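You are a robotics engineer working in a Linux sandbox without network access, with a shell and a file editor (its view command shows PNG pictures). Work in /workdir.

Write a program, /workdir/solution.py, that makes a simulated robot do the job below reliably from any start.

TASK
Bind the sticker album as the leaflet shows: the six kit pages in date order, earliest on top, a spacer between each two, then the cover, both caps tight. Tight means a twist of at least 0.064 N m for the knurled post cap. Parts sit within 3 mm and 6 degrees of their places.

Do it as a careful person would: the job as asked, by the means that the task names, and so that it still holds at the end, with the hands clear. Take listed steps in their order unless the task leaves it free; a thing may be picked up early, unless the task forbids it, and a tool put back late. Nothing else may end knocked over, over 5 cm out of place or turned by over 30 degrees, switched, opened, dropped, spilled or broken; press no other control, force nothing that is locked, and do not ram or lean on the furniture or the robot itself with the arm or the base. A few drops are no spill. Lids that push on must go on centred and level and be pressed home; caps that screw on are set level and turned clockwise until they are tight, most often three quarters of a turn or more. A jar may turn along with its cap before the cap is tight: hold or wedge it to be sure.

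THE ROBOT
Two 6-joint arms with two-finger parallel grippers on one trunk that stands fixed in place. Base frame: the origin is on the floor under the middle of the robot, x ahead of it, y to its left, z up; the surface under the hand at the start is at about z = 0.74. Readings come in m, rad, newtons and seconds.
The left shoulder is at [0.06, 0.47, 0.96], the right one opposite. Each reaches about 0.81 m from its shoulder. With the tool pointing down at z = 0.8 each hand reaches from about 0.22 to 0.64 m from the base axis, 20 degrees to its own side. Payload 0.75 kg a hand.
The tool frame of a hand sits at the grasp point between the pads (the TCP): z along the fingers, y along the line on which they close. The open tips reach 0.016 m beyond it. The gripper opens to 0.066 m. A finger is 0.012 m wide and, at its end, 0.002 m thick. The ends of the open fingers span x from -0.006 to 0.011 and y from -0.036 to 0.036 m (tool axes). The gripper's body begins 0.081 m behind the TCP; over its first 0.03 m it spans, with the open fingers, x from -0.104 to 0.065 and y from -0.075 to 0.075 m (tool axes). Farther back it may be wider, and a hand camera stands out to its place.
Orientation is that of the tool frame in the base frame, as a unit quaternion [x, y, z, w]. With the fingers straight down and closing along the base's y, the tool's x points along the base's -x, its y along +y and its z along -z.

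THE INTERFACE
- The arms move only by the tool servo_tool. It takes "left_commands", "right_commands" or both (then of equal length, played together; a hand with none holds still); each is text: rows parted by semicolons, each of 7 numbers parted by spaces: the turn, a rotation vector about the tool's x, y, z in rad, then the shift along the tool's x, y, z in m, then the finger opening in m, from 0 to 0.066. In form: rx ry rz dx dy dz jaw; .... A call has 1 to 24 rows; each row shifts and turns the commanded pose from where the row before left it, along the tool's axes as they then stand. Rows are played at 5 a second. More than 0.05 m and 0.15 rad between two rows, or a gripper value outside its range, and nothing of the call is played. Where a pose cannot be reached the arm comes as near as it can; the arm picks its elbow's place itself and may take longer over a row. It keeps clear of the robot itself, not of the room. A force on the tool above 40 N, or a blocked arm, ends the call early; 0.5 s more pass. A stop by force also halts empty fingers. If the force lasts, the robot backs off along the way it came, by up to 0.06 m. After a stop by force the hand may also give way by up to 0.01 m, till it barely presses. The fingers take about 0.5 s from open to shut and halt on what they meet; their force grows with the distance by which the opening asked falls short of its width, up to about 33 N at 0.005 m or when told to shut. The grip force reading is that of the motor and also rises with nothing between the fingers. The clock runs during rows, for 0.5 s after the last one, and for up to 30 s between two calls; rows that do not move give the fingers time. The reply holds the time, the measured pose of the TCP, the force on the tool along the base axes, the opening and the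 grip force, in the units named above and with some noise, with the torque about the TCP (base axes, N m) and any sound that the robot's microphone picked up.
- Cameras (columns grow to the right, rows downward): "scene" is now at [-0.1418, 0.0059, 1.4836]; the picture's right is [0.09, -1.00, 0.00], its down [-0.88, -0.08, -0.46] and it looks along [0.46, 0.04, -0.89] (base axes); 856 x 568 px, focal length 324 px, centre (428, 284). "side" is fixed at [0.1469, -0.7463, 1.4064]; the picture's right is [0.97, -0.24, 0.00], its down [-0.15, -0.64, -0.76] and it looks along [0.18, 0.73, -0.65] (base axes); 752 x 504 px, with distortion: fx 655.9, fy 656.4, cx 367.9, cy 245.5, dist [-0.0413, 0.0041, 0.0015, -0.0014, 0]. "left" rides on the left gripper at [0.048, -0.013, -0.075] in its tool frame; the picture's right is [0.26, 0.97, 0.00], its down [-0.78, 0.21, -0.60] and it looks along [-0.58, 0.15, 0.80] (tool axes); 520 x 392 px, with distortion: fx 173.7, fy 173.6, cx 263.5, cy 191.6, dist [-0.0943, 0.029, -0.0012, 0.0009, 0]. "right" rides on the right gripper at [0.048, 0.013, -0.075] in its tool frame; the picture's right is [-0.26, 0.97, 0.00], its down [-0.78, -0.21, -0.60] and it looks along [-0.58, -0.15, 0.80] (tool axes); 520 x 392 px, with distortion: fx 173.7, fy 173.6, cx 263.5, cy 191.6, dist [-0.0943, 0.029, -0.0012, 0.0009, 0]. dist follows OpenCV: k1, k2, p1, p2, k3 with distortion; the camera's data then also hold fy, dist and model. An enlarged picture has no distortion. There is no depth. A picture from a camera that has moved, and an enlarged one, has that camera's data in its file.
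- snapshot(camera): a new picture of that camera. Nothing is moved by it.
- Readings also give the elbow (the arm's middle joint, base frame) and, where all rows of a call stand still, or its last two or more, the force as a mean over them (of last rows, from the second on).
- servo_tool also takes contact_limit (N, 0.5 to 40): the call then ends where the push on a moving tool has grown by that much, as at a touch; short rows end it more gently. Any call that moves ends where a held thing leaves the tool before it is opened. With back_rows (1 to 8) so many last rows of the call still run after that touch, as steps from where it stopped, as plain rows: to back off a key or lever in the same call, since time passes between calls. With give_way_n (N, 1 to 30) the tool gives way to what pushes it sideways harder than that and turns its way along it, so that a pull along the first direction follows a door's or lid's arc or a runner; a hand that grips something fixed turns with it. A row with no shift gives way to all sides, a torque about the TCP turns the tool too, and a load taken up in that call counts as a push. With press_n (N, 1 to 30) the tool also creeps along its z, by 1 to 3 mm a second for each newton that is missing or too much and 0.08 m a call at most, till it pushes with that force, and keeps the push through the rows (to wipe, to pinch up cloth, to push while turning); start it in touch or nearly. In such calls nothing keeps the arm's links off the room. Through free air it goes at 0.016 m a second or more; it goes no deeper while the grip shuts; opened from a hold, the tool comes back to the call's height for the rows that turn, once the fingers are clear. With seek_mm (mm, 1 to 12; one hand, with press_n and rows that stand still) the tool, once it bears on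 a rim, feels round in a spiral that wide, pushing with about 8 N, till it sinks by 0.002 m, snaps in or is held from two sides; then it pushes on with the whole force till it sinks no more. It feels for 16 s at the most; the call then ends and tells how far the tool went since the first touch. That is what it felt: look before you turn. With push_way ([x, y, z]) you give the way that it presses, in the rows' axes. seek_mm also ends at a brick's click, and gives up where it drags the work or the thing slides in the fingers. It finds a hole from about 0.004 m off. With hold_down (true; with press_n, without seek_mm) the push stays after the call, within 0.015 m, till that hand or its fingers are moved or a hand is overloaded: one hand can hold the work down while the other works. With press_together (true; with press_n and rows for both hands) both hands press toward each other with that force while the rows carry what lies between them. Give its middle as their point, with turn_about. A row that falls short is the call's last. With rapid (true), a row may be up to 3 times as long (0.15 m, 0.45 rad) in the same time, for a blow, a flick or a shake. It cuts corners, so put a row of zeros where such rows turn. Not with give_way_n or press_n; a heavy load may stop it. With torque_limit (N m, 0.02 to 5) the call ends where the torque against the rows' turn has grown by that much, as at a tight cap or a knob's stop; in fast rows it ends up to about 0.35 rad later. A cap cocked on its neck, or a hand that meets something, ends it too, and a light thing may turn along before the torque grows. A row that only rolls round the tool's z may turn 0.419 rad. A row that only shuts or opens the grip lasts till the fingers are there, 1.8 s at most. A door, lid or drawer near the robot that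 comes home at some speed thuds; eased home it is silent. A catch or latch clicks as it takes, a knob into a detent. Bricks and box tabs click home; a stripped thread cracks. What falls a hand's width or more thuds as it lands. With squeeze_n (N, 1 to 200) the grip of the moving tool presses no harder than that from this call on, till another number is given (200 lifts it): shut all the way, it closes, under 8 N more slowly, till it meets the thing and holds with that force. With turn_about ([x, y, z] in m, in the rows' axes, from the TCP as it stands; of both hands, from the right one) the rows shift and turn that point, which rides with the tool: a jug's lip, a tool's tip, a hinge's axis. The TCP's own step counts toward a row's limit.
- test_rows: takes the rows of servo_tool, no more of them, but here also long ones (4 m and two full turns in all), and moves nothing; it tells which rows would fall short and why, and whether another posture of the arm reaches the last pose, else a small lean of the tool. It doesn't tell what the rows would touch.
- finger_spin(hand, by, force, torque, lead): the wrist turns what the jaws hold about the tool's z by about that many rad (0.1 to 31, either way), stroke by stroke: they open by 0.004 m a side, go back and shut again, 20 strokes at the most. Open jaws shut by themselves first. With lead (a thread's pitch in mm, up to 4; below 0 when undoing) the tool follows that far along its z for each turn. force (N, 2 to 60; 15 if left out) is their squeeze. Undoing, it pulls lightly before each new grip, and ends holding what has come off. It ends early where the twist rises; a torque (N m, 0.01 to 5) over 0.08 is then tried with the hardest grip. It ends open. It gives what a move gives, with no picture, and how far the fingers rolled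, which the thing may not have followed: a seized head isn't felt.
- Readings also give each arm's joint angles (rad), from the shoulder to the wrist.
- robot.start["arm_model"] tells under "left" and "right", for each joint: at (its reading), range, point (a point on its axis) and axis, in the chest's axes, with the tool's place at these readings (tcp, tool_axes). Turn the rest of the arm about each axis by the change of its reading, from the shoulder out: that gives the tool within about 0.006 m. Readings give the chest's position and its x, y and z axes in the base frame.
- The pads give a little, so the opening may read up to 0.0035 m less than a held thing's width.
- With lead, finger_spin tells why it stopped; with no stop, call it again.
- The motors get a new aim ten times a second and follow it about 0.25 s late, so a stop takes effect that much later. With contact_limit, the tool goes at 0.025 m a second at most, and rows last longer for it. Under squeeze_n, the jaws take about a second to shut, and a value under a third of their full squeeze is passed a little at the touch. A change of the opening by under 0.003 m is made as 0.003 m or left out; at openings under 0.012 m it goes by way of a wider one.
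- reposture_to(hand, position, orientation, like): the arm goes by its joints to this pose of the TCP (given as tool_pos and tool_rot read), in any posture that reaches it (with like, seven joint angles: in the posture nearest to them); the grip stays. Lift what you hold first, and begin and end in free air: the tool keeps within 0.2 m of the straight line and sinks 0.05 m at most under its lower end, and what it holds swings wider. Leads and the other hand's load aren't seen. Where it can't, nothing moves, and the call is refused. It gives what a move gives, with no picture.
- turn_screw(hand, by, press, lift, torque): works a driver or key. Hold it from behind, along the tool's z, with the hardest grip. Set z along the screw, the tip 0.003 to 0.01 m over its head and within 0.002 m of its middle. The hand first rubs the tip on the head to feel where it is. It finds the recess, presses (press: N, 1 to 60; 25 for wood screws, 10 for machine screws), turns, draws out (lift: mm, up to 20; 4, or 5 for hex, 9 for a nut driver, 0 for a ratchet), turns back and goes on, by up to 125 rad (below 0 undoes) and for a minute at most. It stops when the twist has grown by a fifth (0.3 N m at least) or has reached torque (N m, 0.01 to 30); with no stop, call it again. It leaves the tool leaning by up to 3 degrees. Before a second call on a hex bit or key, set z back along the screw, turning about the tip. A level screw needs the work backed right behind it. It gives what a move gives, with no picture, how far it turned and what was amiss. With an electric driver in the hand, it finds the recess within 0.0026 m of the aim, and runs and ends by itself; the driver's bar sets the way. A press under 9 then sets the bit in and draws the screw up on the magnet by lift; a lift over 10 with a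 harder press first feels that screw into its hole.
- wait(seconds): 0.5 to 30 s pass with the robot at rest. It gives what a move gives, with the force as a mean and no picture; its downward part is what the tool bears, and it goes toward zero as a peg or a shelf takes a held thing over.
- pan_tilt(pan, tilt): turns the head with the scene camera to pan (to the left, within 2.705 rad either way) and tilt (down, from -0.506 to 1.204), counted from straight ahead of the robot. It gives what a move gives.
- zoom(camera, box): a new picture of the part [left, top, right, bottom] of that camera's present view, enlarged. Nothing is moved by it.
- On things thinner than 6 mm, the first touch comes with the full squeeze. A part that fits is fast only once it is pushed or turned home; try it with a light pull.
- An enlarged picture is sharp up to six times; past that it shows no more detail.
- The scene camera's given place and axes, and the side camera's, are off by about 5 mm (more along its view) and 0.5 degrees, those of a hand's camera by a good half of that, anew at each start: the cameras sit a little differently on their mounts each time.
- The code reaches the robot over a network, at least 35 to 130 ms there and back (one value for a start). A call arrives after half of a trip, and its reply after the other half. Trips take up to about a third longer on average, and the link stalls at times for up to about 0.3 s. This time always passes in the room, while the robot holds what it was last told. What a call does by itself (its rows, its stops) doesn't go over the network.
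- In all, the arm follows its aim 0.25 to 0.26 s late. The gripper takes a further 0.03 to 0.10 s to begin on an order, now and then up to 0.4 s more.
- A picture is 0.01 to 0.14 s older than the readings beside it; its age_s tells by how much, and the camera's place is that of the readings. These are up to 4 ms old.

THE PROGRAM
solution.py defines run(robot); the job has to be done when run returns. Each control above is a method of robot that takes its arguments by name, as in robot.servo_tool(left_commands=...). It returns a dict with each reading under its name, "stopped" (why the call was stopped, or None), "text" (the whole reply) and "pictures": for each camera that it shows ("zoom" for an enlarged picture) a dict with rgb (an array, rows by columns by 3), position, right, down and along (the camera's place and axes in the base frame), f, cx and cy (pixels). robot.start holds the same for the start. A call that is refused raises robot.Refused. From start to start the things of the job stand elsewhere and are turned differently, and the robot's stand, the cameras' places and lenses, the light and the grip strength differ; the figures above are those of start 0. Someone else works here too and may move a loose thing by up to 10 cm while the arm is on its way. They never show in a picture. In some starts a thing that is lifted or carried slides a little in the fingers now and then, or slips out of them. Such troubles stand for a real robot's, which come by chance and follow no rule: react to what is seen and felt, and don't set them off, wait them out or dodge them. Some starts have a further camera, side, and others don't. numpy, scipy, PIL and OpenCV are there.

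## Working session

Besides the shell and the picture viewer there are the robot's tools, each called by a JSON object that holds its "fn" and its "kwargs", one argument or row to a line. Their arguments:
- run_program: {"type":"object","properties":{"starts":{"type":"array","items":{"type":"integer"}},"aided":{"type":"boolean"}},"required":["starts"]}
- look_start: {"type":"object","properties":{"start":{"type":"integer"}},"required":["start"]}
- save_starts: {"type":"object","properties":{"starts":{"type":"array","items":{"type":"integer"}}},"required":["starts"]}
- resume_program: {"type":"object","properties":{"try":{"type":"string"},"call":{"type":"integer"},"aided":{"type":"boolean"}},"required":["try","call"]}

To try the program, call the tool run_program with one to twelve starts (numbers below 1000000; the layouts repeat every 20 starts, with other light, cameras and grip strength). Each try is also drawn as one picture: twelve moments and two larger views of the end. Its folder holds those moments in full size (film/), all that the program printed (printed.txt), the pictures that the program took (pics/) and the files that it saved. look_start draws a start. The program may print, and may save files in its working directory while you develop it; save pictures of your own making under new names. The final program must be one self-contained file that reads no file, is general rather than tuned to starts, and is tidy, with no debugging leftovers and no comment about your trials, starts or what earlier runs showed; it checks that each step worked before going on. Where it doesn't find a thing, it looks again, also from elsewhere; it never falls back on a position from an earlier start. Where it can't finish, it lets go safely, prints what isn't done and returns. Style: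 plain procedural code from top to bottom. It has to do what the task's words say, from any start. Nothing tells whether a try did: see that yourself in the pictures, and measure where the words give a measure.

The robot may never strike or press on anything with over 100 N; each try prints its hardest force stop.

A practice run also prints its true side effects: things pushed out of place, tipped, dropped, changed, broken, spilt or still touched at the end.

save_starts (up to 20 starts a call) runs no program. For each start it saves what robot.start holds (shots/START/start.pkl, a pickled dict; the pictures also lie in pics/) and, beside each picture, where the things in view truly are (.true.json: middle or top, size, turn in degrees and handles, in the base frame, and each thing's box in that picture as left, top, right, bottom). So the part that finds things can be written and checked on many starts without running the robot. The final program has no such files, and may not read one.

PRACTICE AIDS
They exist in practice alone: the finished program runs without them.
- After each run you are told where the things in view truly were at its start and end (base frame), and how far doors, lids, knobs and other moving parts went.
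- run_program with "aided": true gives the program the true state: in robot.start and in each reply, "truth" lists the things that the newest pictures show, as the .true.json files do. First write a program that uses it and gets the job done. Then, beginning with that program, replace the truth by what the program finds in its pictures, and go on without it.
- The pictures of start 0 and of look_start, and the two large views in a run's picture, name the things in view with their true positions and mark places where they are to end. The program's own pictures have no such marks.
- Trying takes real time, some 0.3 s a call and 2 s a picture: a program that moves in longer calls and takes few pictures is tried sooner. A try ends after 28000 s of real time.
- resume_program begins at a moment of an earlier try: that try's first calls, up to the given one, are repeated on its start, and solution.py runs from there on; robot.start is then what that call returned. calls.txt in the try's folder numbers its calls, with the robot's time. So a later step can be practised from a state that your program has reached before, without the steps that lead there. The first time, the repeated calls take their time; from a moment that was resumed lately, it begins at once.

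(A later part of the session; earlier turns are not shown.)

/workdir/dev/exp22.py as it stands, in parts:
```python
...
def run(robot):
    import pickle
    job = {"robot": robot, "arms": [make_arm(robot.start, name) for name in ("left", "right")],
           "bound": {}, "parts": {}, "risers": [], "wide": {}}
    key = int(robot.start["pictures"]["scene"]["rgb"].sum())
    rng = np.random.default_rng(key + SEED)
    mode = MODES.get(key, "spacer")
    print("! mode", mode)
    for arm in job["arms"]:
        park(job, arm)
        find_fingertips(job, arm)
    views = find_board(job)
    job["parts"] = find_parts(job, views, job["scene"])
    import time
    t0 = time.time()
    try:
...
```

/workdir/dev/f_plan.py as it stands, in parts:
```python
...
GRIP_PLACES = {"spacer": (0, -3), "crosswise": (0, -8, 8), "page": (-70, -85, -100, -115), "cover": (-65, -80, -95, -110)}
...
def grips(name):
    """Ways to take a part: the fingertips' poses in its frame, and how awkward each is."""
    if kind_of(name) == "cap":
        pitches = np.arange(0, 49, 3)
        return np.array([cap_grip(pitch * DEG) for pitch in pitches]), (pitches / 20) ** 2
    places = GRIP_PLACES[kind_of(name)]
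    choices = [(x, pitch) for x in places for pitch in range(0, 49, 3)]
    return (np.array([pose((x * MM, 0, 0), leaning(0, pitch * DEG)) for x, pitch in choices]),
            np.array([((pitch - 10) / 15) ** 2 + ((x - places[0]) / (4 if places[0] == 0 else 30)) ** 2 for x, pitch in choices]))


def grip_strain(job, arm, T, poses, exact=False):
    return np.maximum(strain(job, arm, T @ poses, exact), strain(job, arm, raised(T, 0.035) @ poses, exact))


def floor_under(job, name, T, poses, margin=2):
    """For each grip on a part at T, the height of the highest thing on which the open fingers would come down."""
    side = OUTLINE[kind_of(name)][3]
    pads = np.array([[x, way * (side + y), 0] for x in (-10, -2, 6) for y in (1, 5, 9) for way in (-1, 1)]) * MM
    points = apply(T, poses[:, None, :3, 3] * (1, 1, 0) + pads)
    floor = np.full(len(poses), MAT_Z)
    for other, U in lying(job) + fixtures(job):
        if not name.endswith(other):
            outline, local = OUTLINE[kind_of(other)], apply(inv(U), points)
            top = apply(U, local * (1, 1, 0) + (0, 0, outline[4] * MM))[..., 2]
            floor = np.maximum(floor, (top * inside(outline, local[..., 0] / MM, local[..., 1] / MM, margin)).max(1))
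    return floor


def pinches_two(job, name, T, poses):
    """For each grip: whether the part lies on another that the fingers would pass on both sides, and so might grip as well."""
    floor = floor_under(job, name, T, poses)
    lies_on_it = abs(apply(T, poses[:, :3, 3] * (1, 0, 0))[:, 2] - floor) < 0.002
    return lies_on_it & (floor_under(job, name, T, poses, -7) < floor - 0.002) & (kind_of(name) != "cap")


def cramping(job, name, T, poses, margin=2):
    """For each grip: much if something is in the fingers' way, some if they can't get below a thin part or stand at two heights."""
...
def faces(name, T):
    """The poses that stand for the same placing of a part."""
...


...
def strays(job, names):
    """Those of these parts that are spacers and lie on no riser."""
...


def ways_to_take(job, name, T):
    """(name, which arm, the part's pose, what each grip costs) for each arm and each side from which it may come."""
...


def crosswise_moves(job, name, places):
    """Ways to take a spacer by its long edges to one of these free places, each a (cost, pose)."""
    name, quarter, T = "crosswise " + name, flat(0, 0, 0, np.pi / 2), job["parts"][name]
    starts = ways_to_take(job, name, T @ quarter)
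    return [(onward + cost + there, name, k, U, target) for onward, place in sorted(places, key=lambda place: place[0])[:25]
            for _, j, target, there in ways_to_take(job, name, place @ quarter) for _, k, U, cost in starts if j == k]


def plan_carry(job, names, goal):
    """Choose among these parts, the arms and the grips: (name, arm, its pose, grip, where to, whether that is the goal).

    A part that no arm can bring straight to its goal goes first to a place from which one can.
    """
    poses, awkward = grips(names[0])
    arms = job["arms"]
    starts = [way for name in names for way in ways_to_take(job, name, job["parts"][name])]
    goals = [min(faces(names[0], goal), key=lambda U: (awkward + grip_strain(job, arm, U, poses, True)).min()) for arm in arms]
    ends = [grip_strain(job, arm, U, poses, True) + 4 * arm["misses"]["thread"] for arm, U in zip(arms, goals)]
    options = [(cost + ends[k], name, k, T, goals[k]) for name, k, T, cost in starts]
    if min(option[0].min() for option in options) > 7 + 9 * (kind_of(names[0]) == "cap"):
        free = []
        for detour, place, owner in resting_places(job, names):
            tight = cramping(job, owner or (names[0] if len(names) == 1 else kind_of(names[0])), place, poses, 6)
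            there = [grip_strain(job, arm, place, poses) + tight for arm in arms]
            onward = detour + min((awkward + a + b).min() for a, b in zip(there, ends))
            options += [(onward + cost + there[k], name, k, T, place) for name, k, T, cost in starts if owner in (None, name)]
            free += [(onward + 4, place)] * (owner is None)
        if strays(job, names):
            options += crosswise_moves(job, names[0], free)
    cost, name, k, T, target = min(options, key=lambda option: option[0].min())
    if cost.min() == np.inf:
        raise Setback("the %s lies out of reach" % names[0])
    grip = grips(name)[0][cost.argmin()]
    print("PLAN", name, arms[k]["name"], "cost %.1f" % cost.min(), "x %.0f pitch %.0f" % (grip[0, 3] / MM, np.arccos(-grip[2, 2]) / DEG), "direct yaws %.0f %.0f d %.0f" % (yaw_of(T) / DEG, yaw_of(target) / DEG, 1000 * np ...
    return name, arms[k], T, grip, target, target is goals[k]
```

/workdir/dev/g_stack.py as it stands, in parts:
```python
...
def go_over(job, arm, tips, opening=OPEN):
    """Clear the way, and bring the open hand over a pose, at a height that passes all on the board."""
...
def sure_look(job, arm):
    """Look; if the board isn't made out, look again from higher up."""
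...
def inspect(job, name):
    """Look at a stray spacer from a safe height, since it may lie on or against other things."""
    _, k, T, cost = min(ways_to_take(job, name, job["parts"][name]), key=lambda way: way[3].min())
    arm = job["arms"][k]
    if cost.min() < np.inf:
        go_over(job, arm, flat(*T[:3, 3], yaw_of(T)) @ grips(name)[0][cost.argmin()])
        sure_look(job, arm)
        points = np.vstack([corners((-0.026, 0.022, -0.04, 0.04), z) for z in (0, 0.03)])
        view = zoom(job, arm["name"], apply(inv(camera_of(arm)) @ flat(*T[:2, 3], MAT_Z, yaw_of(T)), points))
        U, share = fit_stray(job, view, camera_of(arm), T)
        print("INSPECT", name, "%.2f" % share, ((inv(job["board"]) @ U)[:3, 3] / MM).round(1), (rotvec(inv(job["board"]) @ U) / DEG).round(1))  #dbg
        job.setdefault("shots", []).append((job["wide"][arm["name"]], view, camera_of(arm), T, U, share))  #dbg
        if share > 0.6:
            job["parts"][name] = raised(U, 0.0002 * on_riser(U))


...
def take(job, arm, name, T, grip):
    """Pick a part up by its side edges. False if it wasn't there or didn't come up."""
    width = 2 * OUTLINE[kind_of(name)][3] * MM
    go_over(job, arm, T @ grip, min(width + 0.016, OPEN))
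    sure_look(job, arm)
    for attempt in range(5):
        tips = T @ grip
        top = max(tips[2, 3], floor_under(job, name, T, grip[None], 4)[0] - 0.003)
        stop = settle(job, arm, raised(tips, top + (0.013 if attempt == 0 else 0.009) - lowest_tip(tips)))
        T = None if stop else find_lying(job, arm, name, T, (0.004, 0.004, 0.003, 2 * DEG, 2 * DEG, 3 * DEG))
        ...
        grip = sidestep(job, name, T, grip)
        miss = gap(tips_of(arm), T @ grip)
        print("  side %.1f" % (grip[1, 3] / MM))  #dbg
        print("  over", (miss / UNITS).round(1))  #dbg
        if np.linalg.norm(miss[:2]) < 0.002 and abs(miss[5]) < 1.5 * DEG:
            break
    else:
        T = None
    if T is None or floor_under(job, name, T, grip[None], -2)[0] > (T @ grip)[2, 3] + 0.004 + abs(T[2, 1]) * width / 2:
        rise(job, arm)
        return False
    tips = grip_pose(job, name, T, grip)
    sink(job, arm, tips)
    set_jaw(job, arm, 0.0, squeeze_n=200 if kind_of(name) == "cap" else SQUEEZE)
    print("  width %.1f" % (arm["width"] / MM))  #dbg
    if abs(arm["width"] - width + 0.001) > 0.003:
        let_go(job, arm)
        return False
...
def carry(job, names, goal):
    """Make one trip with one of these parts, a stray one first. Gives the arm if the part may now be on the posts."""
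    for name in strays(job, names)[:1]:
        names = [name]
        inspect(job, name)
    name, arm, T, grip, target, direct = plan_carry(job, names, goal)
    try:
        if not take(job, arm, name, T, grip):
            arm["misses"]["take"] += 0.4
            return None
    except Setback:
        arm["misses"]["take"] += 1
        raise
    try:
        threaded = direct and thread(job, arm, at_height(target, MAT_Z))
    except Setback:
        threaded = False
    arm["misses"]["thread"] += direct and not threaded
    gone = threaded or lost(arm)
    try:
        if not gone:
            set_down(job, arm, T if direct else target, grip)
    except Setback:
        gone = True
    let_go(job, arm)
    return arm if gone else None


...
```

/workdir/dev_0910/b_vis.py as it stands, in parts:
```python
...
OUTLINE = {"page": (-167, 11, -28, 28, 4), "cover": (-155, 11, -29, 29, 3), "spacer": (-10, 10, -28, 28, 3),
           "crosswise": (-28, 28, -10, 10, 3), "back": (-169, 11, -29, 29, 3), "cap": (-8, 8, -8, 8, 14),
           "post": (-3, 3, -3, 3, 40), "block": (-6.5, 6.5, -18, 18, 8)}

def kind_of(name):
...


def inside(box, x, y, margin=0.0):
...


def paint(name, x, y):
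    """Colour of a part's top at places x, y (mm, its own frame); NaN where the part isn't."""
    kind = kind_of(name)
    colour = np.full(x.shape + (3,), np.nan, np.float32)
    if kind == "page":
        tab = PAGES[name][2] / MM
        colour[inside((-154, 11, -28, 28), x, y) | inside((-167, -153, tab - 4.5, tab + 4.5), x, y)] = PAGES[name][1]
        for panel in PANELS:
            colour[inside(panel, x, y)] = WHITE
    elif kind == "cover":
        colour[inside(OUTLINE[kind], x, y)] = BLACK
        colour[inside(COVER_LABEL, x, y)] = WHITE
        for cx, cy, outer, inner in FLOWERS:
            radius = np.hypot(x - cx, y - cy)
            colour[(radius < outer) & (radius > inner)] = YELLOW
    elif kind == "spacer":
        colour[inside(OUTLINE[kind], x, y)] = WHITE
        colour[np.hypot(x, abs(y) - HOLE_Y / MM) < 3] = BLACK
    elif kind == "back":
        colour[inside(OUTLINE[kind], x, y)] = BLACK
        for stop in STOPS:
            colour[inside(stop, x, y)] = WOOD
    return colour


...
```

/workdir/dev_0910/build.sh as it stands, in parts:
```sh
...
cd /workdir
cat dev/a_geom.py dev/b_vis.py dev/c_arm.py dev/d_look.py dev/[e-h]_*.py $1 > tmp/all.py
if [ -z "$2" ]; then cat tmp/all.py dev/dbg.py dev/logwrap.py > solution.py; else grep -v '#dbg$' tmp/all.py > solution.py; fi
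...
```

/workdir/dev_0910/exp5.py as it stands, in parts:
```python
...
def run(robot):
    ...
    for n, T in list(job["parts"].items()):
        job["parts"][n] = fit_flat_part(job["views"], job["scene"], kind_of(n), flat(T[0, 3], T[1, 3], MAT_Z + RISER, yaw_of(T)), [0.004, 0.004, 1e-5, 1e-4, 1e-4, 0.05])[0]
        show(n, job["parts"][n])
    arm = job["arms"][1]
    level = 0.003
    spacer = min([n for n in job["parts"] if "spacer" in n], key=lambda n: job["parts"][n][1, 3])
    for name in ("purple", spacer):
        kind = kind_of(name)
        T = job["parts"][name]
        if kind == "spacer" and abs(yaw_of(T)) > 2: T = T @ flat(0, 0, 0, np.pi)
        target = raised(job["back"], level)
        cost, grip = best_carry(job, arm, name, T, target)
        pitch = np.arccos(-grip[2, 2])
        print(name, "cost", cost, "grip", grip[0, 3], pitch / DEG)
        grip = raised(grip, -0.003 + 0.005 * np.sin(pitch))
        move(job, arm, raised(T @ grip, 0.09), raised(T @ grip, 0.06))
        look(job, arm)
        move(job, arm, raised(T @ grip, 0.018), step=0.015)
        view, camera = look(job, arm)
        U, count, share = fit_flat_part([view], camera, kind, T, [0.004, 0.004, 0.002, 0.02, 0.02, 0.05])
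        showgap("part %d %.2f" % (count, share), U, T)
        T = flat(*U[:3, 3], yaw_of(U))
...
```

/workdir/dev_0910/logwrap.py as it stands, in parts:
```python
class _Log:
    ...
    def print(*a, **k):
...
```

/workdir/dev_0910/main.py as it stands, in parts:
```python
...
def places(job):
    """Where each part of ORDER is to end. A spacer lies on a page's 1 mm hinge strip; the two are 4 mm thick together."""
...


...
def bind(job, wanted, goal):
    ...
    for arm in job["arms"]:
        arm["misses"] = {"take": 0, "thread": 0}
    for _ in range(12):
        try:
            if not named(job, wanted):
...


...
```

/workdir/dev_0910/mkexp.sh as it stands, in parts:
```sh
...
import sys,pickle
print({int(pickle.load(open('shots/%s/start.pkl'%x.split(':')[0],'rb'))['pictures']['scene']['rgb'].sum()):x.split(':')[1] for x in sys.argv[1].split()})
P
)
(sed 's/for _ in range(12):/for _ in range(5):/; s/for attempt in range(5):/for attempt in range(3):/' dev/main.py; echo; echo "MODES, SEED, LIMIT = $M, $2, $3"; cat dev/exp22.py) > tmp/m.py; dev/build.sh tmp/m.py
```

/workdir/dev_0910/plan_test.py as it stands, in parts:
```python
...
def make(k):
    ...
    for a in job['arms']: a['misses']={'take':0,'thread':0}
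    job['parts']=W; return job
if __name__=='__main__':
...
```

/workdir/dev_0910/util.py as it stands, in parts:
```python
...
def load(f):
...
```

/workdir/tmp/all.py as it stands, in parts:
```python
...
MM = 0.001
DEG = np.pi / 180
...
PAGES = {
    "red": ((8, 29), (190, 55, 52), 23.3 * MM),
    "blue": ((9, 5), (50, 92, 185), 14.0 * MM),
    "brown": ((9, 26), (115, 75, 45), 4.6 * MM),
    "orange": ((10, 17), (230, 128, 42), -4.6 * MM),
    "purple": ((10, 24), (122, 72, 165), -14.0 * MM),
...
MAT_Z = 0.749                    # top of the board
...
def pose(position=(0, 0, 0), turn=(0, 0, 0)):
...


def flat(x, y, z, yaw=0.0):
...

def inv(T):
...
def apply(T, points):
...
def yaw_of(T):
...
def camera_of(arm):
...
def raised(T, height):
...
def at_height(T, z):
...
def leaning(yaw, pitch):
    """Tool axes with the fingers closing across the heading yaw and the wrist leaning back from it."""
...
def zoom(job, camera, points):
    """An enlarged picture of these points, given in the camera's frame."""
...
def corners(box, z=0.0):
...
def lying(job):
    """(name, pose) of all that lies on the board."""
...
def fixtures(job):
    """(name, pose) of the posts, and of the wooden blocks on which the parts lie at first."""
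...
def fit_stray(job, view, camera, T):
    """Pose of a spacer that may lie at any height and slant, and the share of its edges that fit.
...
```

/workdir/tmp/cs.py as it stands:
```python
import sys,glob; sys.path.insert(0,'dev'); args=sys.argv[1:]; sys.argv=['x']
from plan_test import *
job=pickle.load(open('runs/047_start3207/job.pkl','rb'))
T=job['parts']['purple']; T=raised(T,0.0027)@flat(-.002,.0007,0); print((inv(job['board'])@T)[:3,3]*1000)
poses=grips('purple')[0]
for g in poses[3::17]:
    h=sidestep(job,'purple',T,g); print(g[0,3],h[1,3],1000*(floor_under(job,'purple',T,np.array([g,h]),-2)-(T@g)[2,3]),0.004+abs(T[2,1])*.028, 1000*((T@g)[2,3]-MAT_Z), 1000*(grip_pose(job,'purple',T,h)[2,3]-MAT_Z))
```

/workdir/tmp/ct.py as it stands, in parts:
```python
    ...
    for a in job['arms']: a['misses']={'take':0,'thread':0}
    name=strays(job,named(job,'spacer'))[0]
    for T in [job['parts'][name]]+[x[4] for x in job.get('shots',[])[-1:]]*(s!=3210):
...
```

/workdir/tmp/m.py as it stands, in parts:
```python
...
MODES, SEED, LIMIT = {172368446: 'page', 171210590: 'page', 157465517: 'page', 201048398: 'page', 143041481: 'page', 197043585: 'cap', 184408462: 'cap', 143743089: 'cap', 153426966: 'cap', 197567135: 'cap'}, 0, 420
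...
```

View /workdir/tmp/a.png

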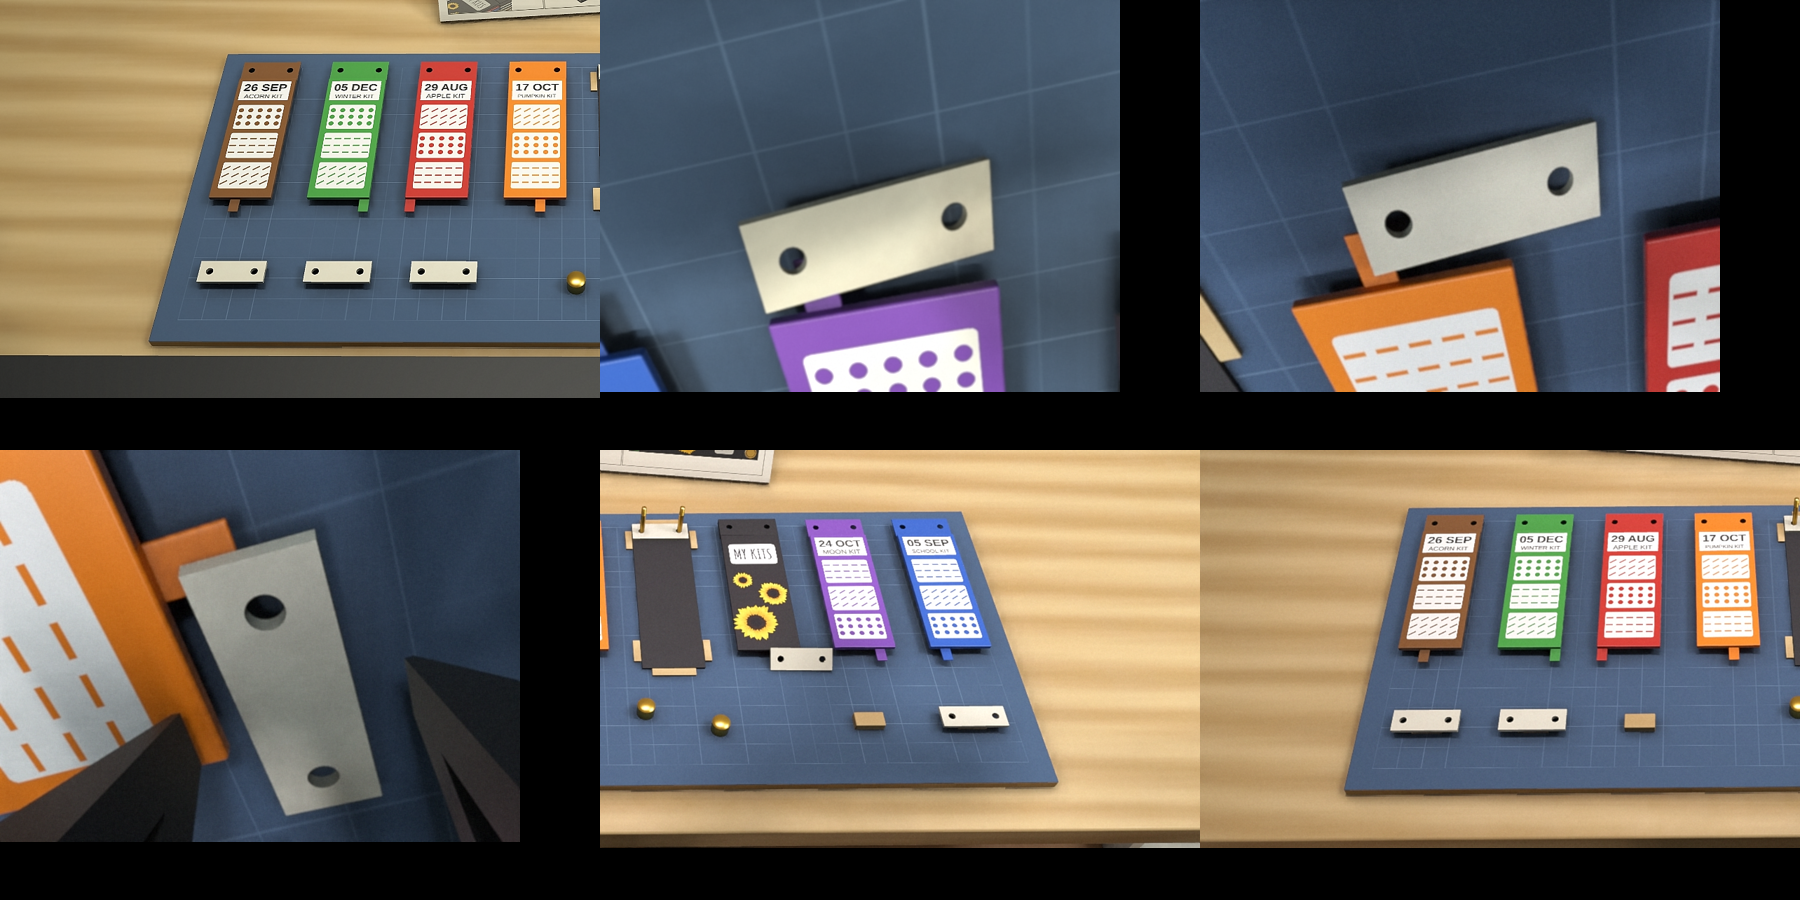

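```bash
cd /workdir && python3 - <<'P'
p='dev/b_vis.py'; s=open(p).read()
s=s.replace('''"block": (-6.5, 6.5, -18, 18, 8)}''','''"block": (-6.5, 6.5, -18, 18, 8),
           "leaf": (-154, 11, -28, 28, 4), "tab": (-167, -153, -4.5, 4.5, 2)}''')
s=s.replace('''        tab = PAGES[name][2] / MM
        colour[inside((-154, 11, -28, 28), x, y) | inside((-167, -153, tab - 4.5, tab + 4.5), x, y)] = PAGES[name][1]
''','''        colour[inside(OUTLINE["leaf"], x, y) | inside(OUTLINE["tab"], x, y - PAGES[name][2] / MM)] = PAGES[name][1]
''')
open(p,'w').write(s)

p='dev/f_plan.py'; s=open(p).read()
old=s[s.index("def floor_under("):s.index("def pinches_two(")]
new='''def floor_under(job, name, T, poses, margin=2):
    """For each grip on a part at T, the height at which the open fingers, slanted like the part, would come down on something."""
    side = OUTLINE[kind_of(name)][3]
    pads = np.array([[x, way * (side + y), 0] for x in (-10, -2, 6) for y in (1, 5, 9) for way in (-1, 1)]) * MM
    points = apply(T, poses[:, None, :3, 3] * (1, 1, 0) + pads)
    floor = np.full(len(poses), MAT_Z)
    for other, U in lying(job) + fixtures(job):
        pieces = [("leaf", U), ("tab", U @ flat(0, PAGES[other][2], 0))] if other in PAGES else [(kind_of(other), U)]
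        for kind, V in pieces * (not name.endswith(other)):
            local = apply(inv(V), points)
            top = apply(V, local * (1, 1, 0) + (0, 0, OUTLINE[kind][4] * MM))[..., 2] - T[2, 1] * pads[:, 1]
            floor = np.maximum(floor, (top * inside(OUTLINE[kind], local[..., 0] / MM, local[..., 1] / MM, margin)).max(1))
    return floor


'''
s=s.replace(old,new)
s=s.replace('''& (kind_of(name) != "cap")


def cramping''','''& (kind_of(name) != "cap" and abs(T[2, 1]) < 0.1)


def cramping''')
old=s[s.index("    places = GRIP_PLACES[kind_of(name)]"):s.index("def grip_strain")]
new='''    places = GRIP_PLACES[kind_of(name)]
    choices = [(x, pitch) for x in places for pitch in [*range(0, 49, 3), *((-15, -30) if kind_of(name) == "spacer" else ())]]
    return (np.array([pose((x * MM, 0, 0), leaning(0, pitch * DEG)) for x, pitch in choices]),
            np.array([((pitch - 10) / 15) ** 2 + ((x - places[0]) / (4 if places[0] == 0 else 30)) ** 2 + 15 * (pitch < 0)
                      for x, pitch in choices]))


'''
s=s.replace(old,new)
s=s.replace("return [(onward + cost + there, name, k, U, target) for onward, place in sorted(places, key=lambda place: place[0])[:25]",
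            "return [(onward + cost + there + 20 * job[\"crosswise misses\"], name, k, U, target)\n            for onward, place in sorted(places, key=lambda place: place[0])[:25]")
open(p,'w').write(s)

p='dev/g_stack.py'; s=open(p).read()
old=s[s.index("    _, k, T, cost = min(ways_to_take(job, name, job"):s.index('        print("INSPECT"')]
new='''    T = job["parts"][name]
    _, k, level, cost = min(ways_to_take(job, name, flat(*T[:3, 3], yaw_of(T))), key=lambda way: way[3].min())
    arm = job["arms"][k]
    if cost.min() < np.inf:
        go_over(job, arm, level @ grips(name)[0][cost.argmin()])
        sure_look(job, arm)
        points = np.vstack([corners((-0.026, 0.022, -0.04, 0.04), z) for z in (0, 0.03)])
        view = zoom(job, arm["name"], apply(inv(camera_of(arm)) @ at_height(level, MAT_Z), points))
        U, share = fit_stray(job, view, camera_of(arm), max(faces(name, T), key=lambda U: U[:3, 0] @ level[:3, 0]))
'''
s=s.replace(old,new)
s=s.replace('''    if T is None or floor_under(job, name, T, grip[None], -2)[0] > (T @ grip)[2, 3] + 0.004 + abs(T[2, 1]) * width / 2:
''','''    if T is None or (floor_under(job, name, T, grip[None], -2)[0] > (T @ grip)[2, 3] + 0.004 and arm["misses"]["take"] < 0.5):
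''')
s=s.replace('''    """Pick a part up by its side edges. False if it wasn't there or didn't come up."""''','''    """Pick a part up by its side edges. False if it wasn't there, didn't come up, or is hemmed in and other ways are untried."""''')
old=s[s.index("    try:\n        if not take(job, arm, name, T, grip):"):s.index("    try:\n        threaded")]
new='''    taken = False
    try:
        taken = take(job, arm, name, T, grip)
    except Setback:
        arm["misses"]["take"] += 0.6
        raise
    finally:
        if not taken:
            arm["misses"]["take"] += 0.4
            job["crosswise misses"] += 1 if kind_of(name) == "crosswise" else -1
    if not taken:
        return None
'''
s=s.replace(old,new)
open(p,'w').write(s)

p='dev/main.py'; s=open(p).read()
s=s.replace('''        arm["misses"] = {"take": 0, "thread": 0}
''','''        arm["misses"] = {"take": 0, "thread": 0}
    job["crosswise misses"] = 0         # less those of the usual grip, so that a stray spacer is tried both ways
''')
open(p,'w').write(s)

p='dev/exp22.py'; s=open(p).read()
s=s.replace('''    key = int(robot.start["pictures"]["scene"]["rgb"].sum())
    rng = np.random.default_rng(key + SEED)
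    mode = MODES.get(key, "spacer")
''','''    mode, key = MODES[min(MODES, key=lambda p: np.linalg.norm(np.array(p) - robot.start["pictures"]["scene"]["position"]))]
    rng = np.random.default_rng(key + SEED)
''')
open(p,'w').write(s)
p='dev/mkexp.sh'; s=open(p).read()
old=s[s.index("print({int"):s.index("\nP\n")]
new='''out={}
for x in sys.argv[1].split():
    s,mode,*run=x.split(':')
    st=pickle.load(open('runs/%s_start%s/log.pkl'%(run[0],s),'rb'))[0] if run else pickle.load(open('shots/%s/start.pkl'%s,'rb'))
    pic=st['pictures']['scene']
    out[tuple(round(float(v),4) for v in pic['position'])]=(mode,int(pic['rgb'].sum()))
print(out)'''
s=s.replace(old,new); open(p,'w').write(s)
p='dev/plan_test.py'; s=open(p).read()
s=s.replace("job['parts']=W;","job['parts']=W; job['crosswise misses']=0;"); open(p,'w').write(s)
P
dev/build.sh dev/main.py; sed -i "s/    name=strays/    job['crosswise misses']=0; name=strays/" tmp/ct.py; cat >> tmp/ct.py <<'P'
        job['parts'][name]=T; t=time.time(); plan_carry(job,[name],raised(job['back'],.006)); print(time.time()-t)
P
python3 tmp/ct.py & python3 tmp/cs.py; python3 -c "
import pickle
st=pickle.load(open('runs/049_start3213/log.pkl','rb'))[0]; print(st.keys(), st['pictures']['scene'].keys(), st['pictures']['scene']['position'], pickle.load(open('shots/3213/start.pkl','rb'))['pictures']['scene']['position'])"; wait
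```

```text
1843 solution.py
[ 125.08 -198.58    7.59]
-0.07 -0.0032 [11.48 -6.47] 0.009261522958477448 6.468045496199948 9.216484281605375
-0.085 0.0 [11.72 11.72] 0.009261522958477448 6.228136625185954 8.375258501051142
-0.1 0.0 [11.96 11.96] 0.009261522958477448 5.98822775417196 8.135349630037148
-0.115 0.0 [12.2 12.2] 0.009261522958477448 5.748318883157966 7.8954407590231535
3213 spacer 3 [ -44.9 -215.9   13.4] [-3.6  0.7  4.5]
    spacer 3 [(0, 4, np.float64(inf)), (1, 4, np.float64(6.5)), (0, -176, np.float64(inf)), (1, -176, np.float64(inf))]
    crosswise spacer 3 [(0, -86, np.float64(inf)), (1, -86, np.float64(26.4)), (0, 94, np.float64(inf)), (1, 94, np.float64(25.3))]
PLAN spacer 3 right cost 7.1 x 0 pitch 15 direct yaws 4 -0 d 572
3.1971018314361572
3213 spacer 3 [ -40.7 -218.8    7.4] [-14.3  -1.4  -1.9]
    spacer 3 [(0, -2, np.float64(inf)), (1, -2, np.float64(36.2)), (0, 178, np.float64(inf)), (1, 178, np.float64(inf))]
    crosswise spacer 3 [(0, 88, np.float64(inf)), (1, 88, np.float64(40.3)), (0, -92, np.float64(inf)), (1, -92, np.float64(41.7))]
PLAN spacer 3 right cost 36.7 x 0 pitch 18 direct yaws -2 -0 d 564
3.0852229595184326
3204 spacer 3 [-35.5  67.7   0. ] [-0.  -0.   5.4]
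    spacer 3 [(0, 5, np.float64(40.3)), (1, 5, np.float64(40.6)), (0, -175, np.float64(inf)), (1, -175, np.float64(inf))]
    crosswise spacer 3 [(0, -85, np.float64(40.1)), (1, -85, np.float64(68.1)), (0, 95, np.float64(41.7)), (1, 95, np.float64(40.2))]
PLAN spacer 3 right cost 41.1 x 0 pitch 21 direct yaws 5 -0 d 567
3.1994757652282715
3204 spacer 3 [-39.3  66.3   5.2] [-10.4  -1.4  -1.3]
    spacer 3 [(0, -1, np.float64(36.2)), (1, -1, np.float64(39.8)), (0, 179, np.float64(inf)), (1, 179, np.float64(inf))]
    crosswise spacer 3 [(0, 88, np.float64(41.7)), (1, 88, np.float64(40.8)), (0, -92, np.float64(40.3)), (1, -92, np.float64(inf))]
PLAN spacer 3 right cost 40.0 x 0 pitch 30 direct yaws -1 -0 d 545
3.076658248901367
3210 spacer 3 [ -36.9 -158.8   10.6] [-52.   -1.1 171.8]
    spacer 3 [(0, -1, np.float64(inf)), (1, -1, np.float64(18.6)), (0, 179, np.float64(inf)), (1, 179, np.float64(inf))]
    crosswise spacer 3 [(0, 90, np.float64(inf)), (1, 90, np.float64(inf)), (0, -90, np.float64(inf)), (1, -90, np.float64(38.0))]
PLAN spacer 3 right cost 27.8 x 0 pitch 15 (array([-0.1, -0.2,  0. ]), -30)
2.997344970703125
Traceback (most recent call last):
  File "<string>", line 3, in <module>
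    st=pickle.load(open('runs/049_start3213/log.pkl','rb'))[0]; print(st.keys(), st['pictures']['scene'].keys(), st['pictures']['scene']['position'], pickle.load(open('shots/3213/start.pkl','rb'))['pictures']['scene']['position'])
                                                                                 ~~^^^^^^^^^^^^
KeyError: 'pictures'
```

```bash
cd /workdir && python3 - <<'P'
p='dev/g_stack.py'; s=open(p).read()
old=s[s.index("    taken = False\n"):s.index("    try:\n        threaded")]
new='''    if strays(job, names):
        job["crosswise tries"] += 1 if kind_of(name) == "crosswise" else -1
    try:
        if not take(job, arm, name, T, grip):
            arm["misses"]["take"] += 0.4
            return None
    except Setback:
        arm["misses"]["take"] += 1
        raise
'''
s=s.replace(old,new); open(p,'w').write(s)
for p in ('dev/f_plan.py','dev/main.py','dev/plan_test.py','tmp/ct.py'):
    s=open(p).read().replace('crosswise misses','crosswise tries'); open(p,'w').write(s)
p='dev/mkexp.sh'; s=open(p).read()
old=s[s.index("    st=pickle"):s.index("print(out)")]
new='''    pic=pickle.load(open('shots/%s/start.pkl'%s,'rb'))['pictures']['scene']; rgb=pic['rgb']
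    if run:
        from PIL import Image; import numpy as np, glob
        f=sorted(glob.glob('runs/%s_start%s/pics/000*scene.png'%(run[0],s))); print(f,file=sys.stderr)
        if f: rgb=np.array(Image.open(f[0]).convert('RGB'))
    out[tuple(round(float(v),4) for v in pic['position'])]=(mode,int(rgb.sum()))
'''
s=s.replace(old,new); open(p,'w').write(s)
P
ls runs/049_start3213/pics | head -5; dev/mkexp.sh "3213:spacer:049 3204:spacer:049 3210:spacer:049 3207:page 3201:page 3206:page 3209:page 3203:cap 3205:cap 3208:cap" 0 400; grep "^MODES" solution.py; python3 -m pyflakes solution.py 2>&1 | head; python3 - <<'P'
import numpy as np
exec([l for l in open('/workdir/solution.py') if l.startswith('MODES')][0])
for k,(m,key) in MODES.items():
    r=np.random.default_rng(key); print(k,m,[round(r.uniform(.1,.65)+0*sum(r.random(3)),2) for _ in range(2)])
P
```

```text
000_left.json
000_left.png
000_right.json
000_right.png
000_scene.json
1907 solution.py
MODES, SEED, LIMIT = {(-0.1383, 0.0183, 1.4892): ('spacer', 172368072), (-0.1244, -0.0038, 1.5046): ('spacer', 184409221), (-0.1289, -0.0129, 1.4992): ('spacer', 197567749), (-0.1239, -0.0126, 1.5068): ('page', 171210590), (-0.1361, 0.0012, 1.4889): ('page', 157465517), (-0.1304, 0.0026, 1.4958): ('page', 201048398), (-0.141, -0.0056, 1.4843): ('page', 143041481), (-0.1306, 0.0099, 1.4963): ('cap', 197043585), (-0.1281, -0.0206, 1.5027): ('cap', 143743089), (-0.1391, -0.0242, 1.4902): ('cap', 153426966)}, 0, 400
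python3.13: No module named pyflakes
(-0.1383, 0.0183, 1.4892) spacer [np.float64(0.44), np.float64(0.39)]
(-0.1244, -0.0038, 1.5046) spacer [np.float64(0.11), np.float64(0.42)]
(-0.1289, -0.0129, 1.4992) spacer [np.float64(0.53), np.float64(0.48)]
(-0.1239, -0.0126, 1.5068) page [np.float64(0.43), np.float64(0.33)]
(-0.1361, 0.0012, 1.4889) page [np.float64(0.4), np.float64(0.6)]
(-0.1304, 0.0026, 1.4958) page [np.float64(0.49), np.float64(0.41)]
(-0.141, -0.0056, 1.4843) page [np.float64(0.51), np.float64(0.18)]
(-0.1306, 0.0099, 1.4963) cap [np.float64(0.18), np.float64(0.26)]
(-0.1281, -0.0206, 1.5027) cap [np.float64(0.4), np.float64(0.2)]
(-0.1391, -0.0242, 1.4902) cap [np.float64(0.18), np.float64(0.46)]
['runs/049_start3213/pics/000_scene.png']
['runs/049_start3204/pics/000_scene.png']
['runs/049_start3210/pics/000_scene.png']
```

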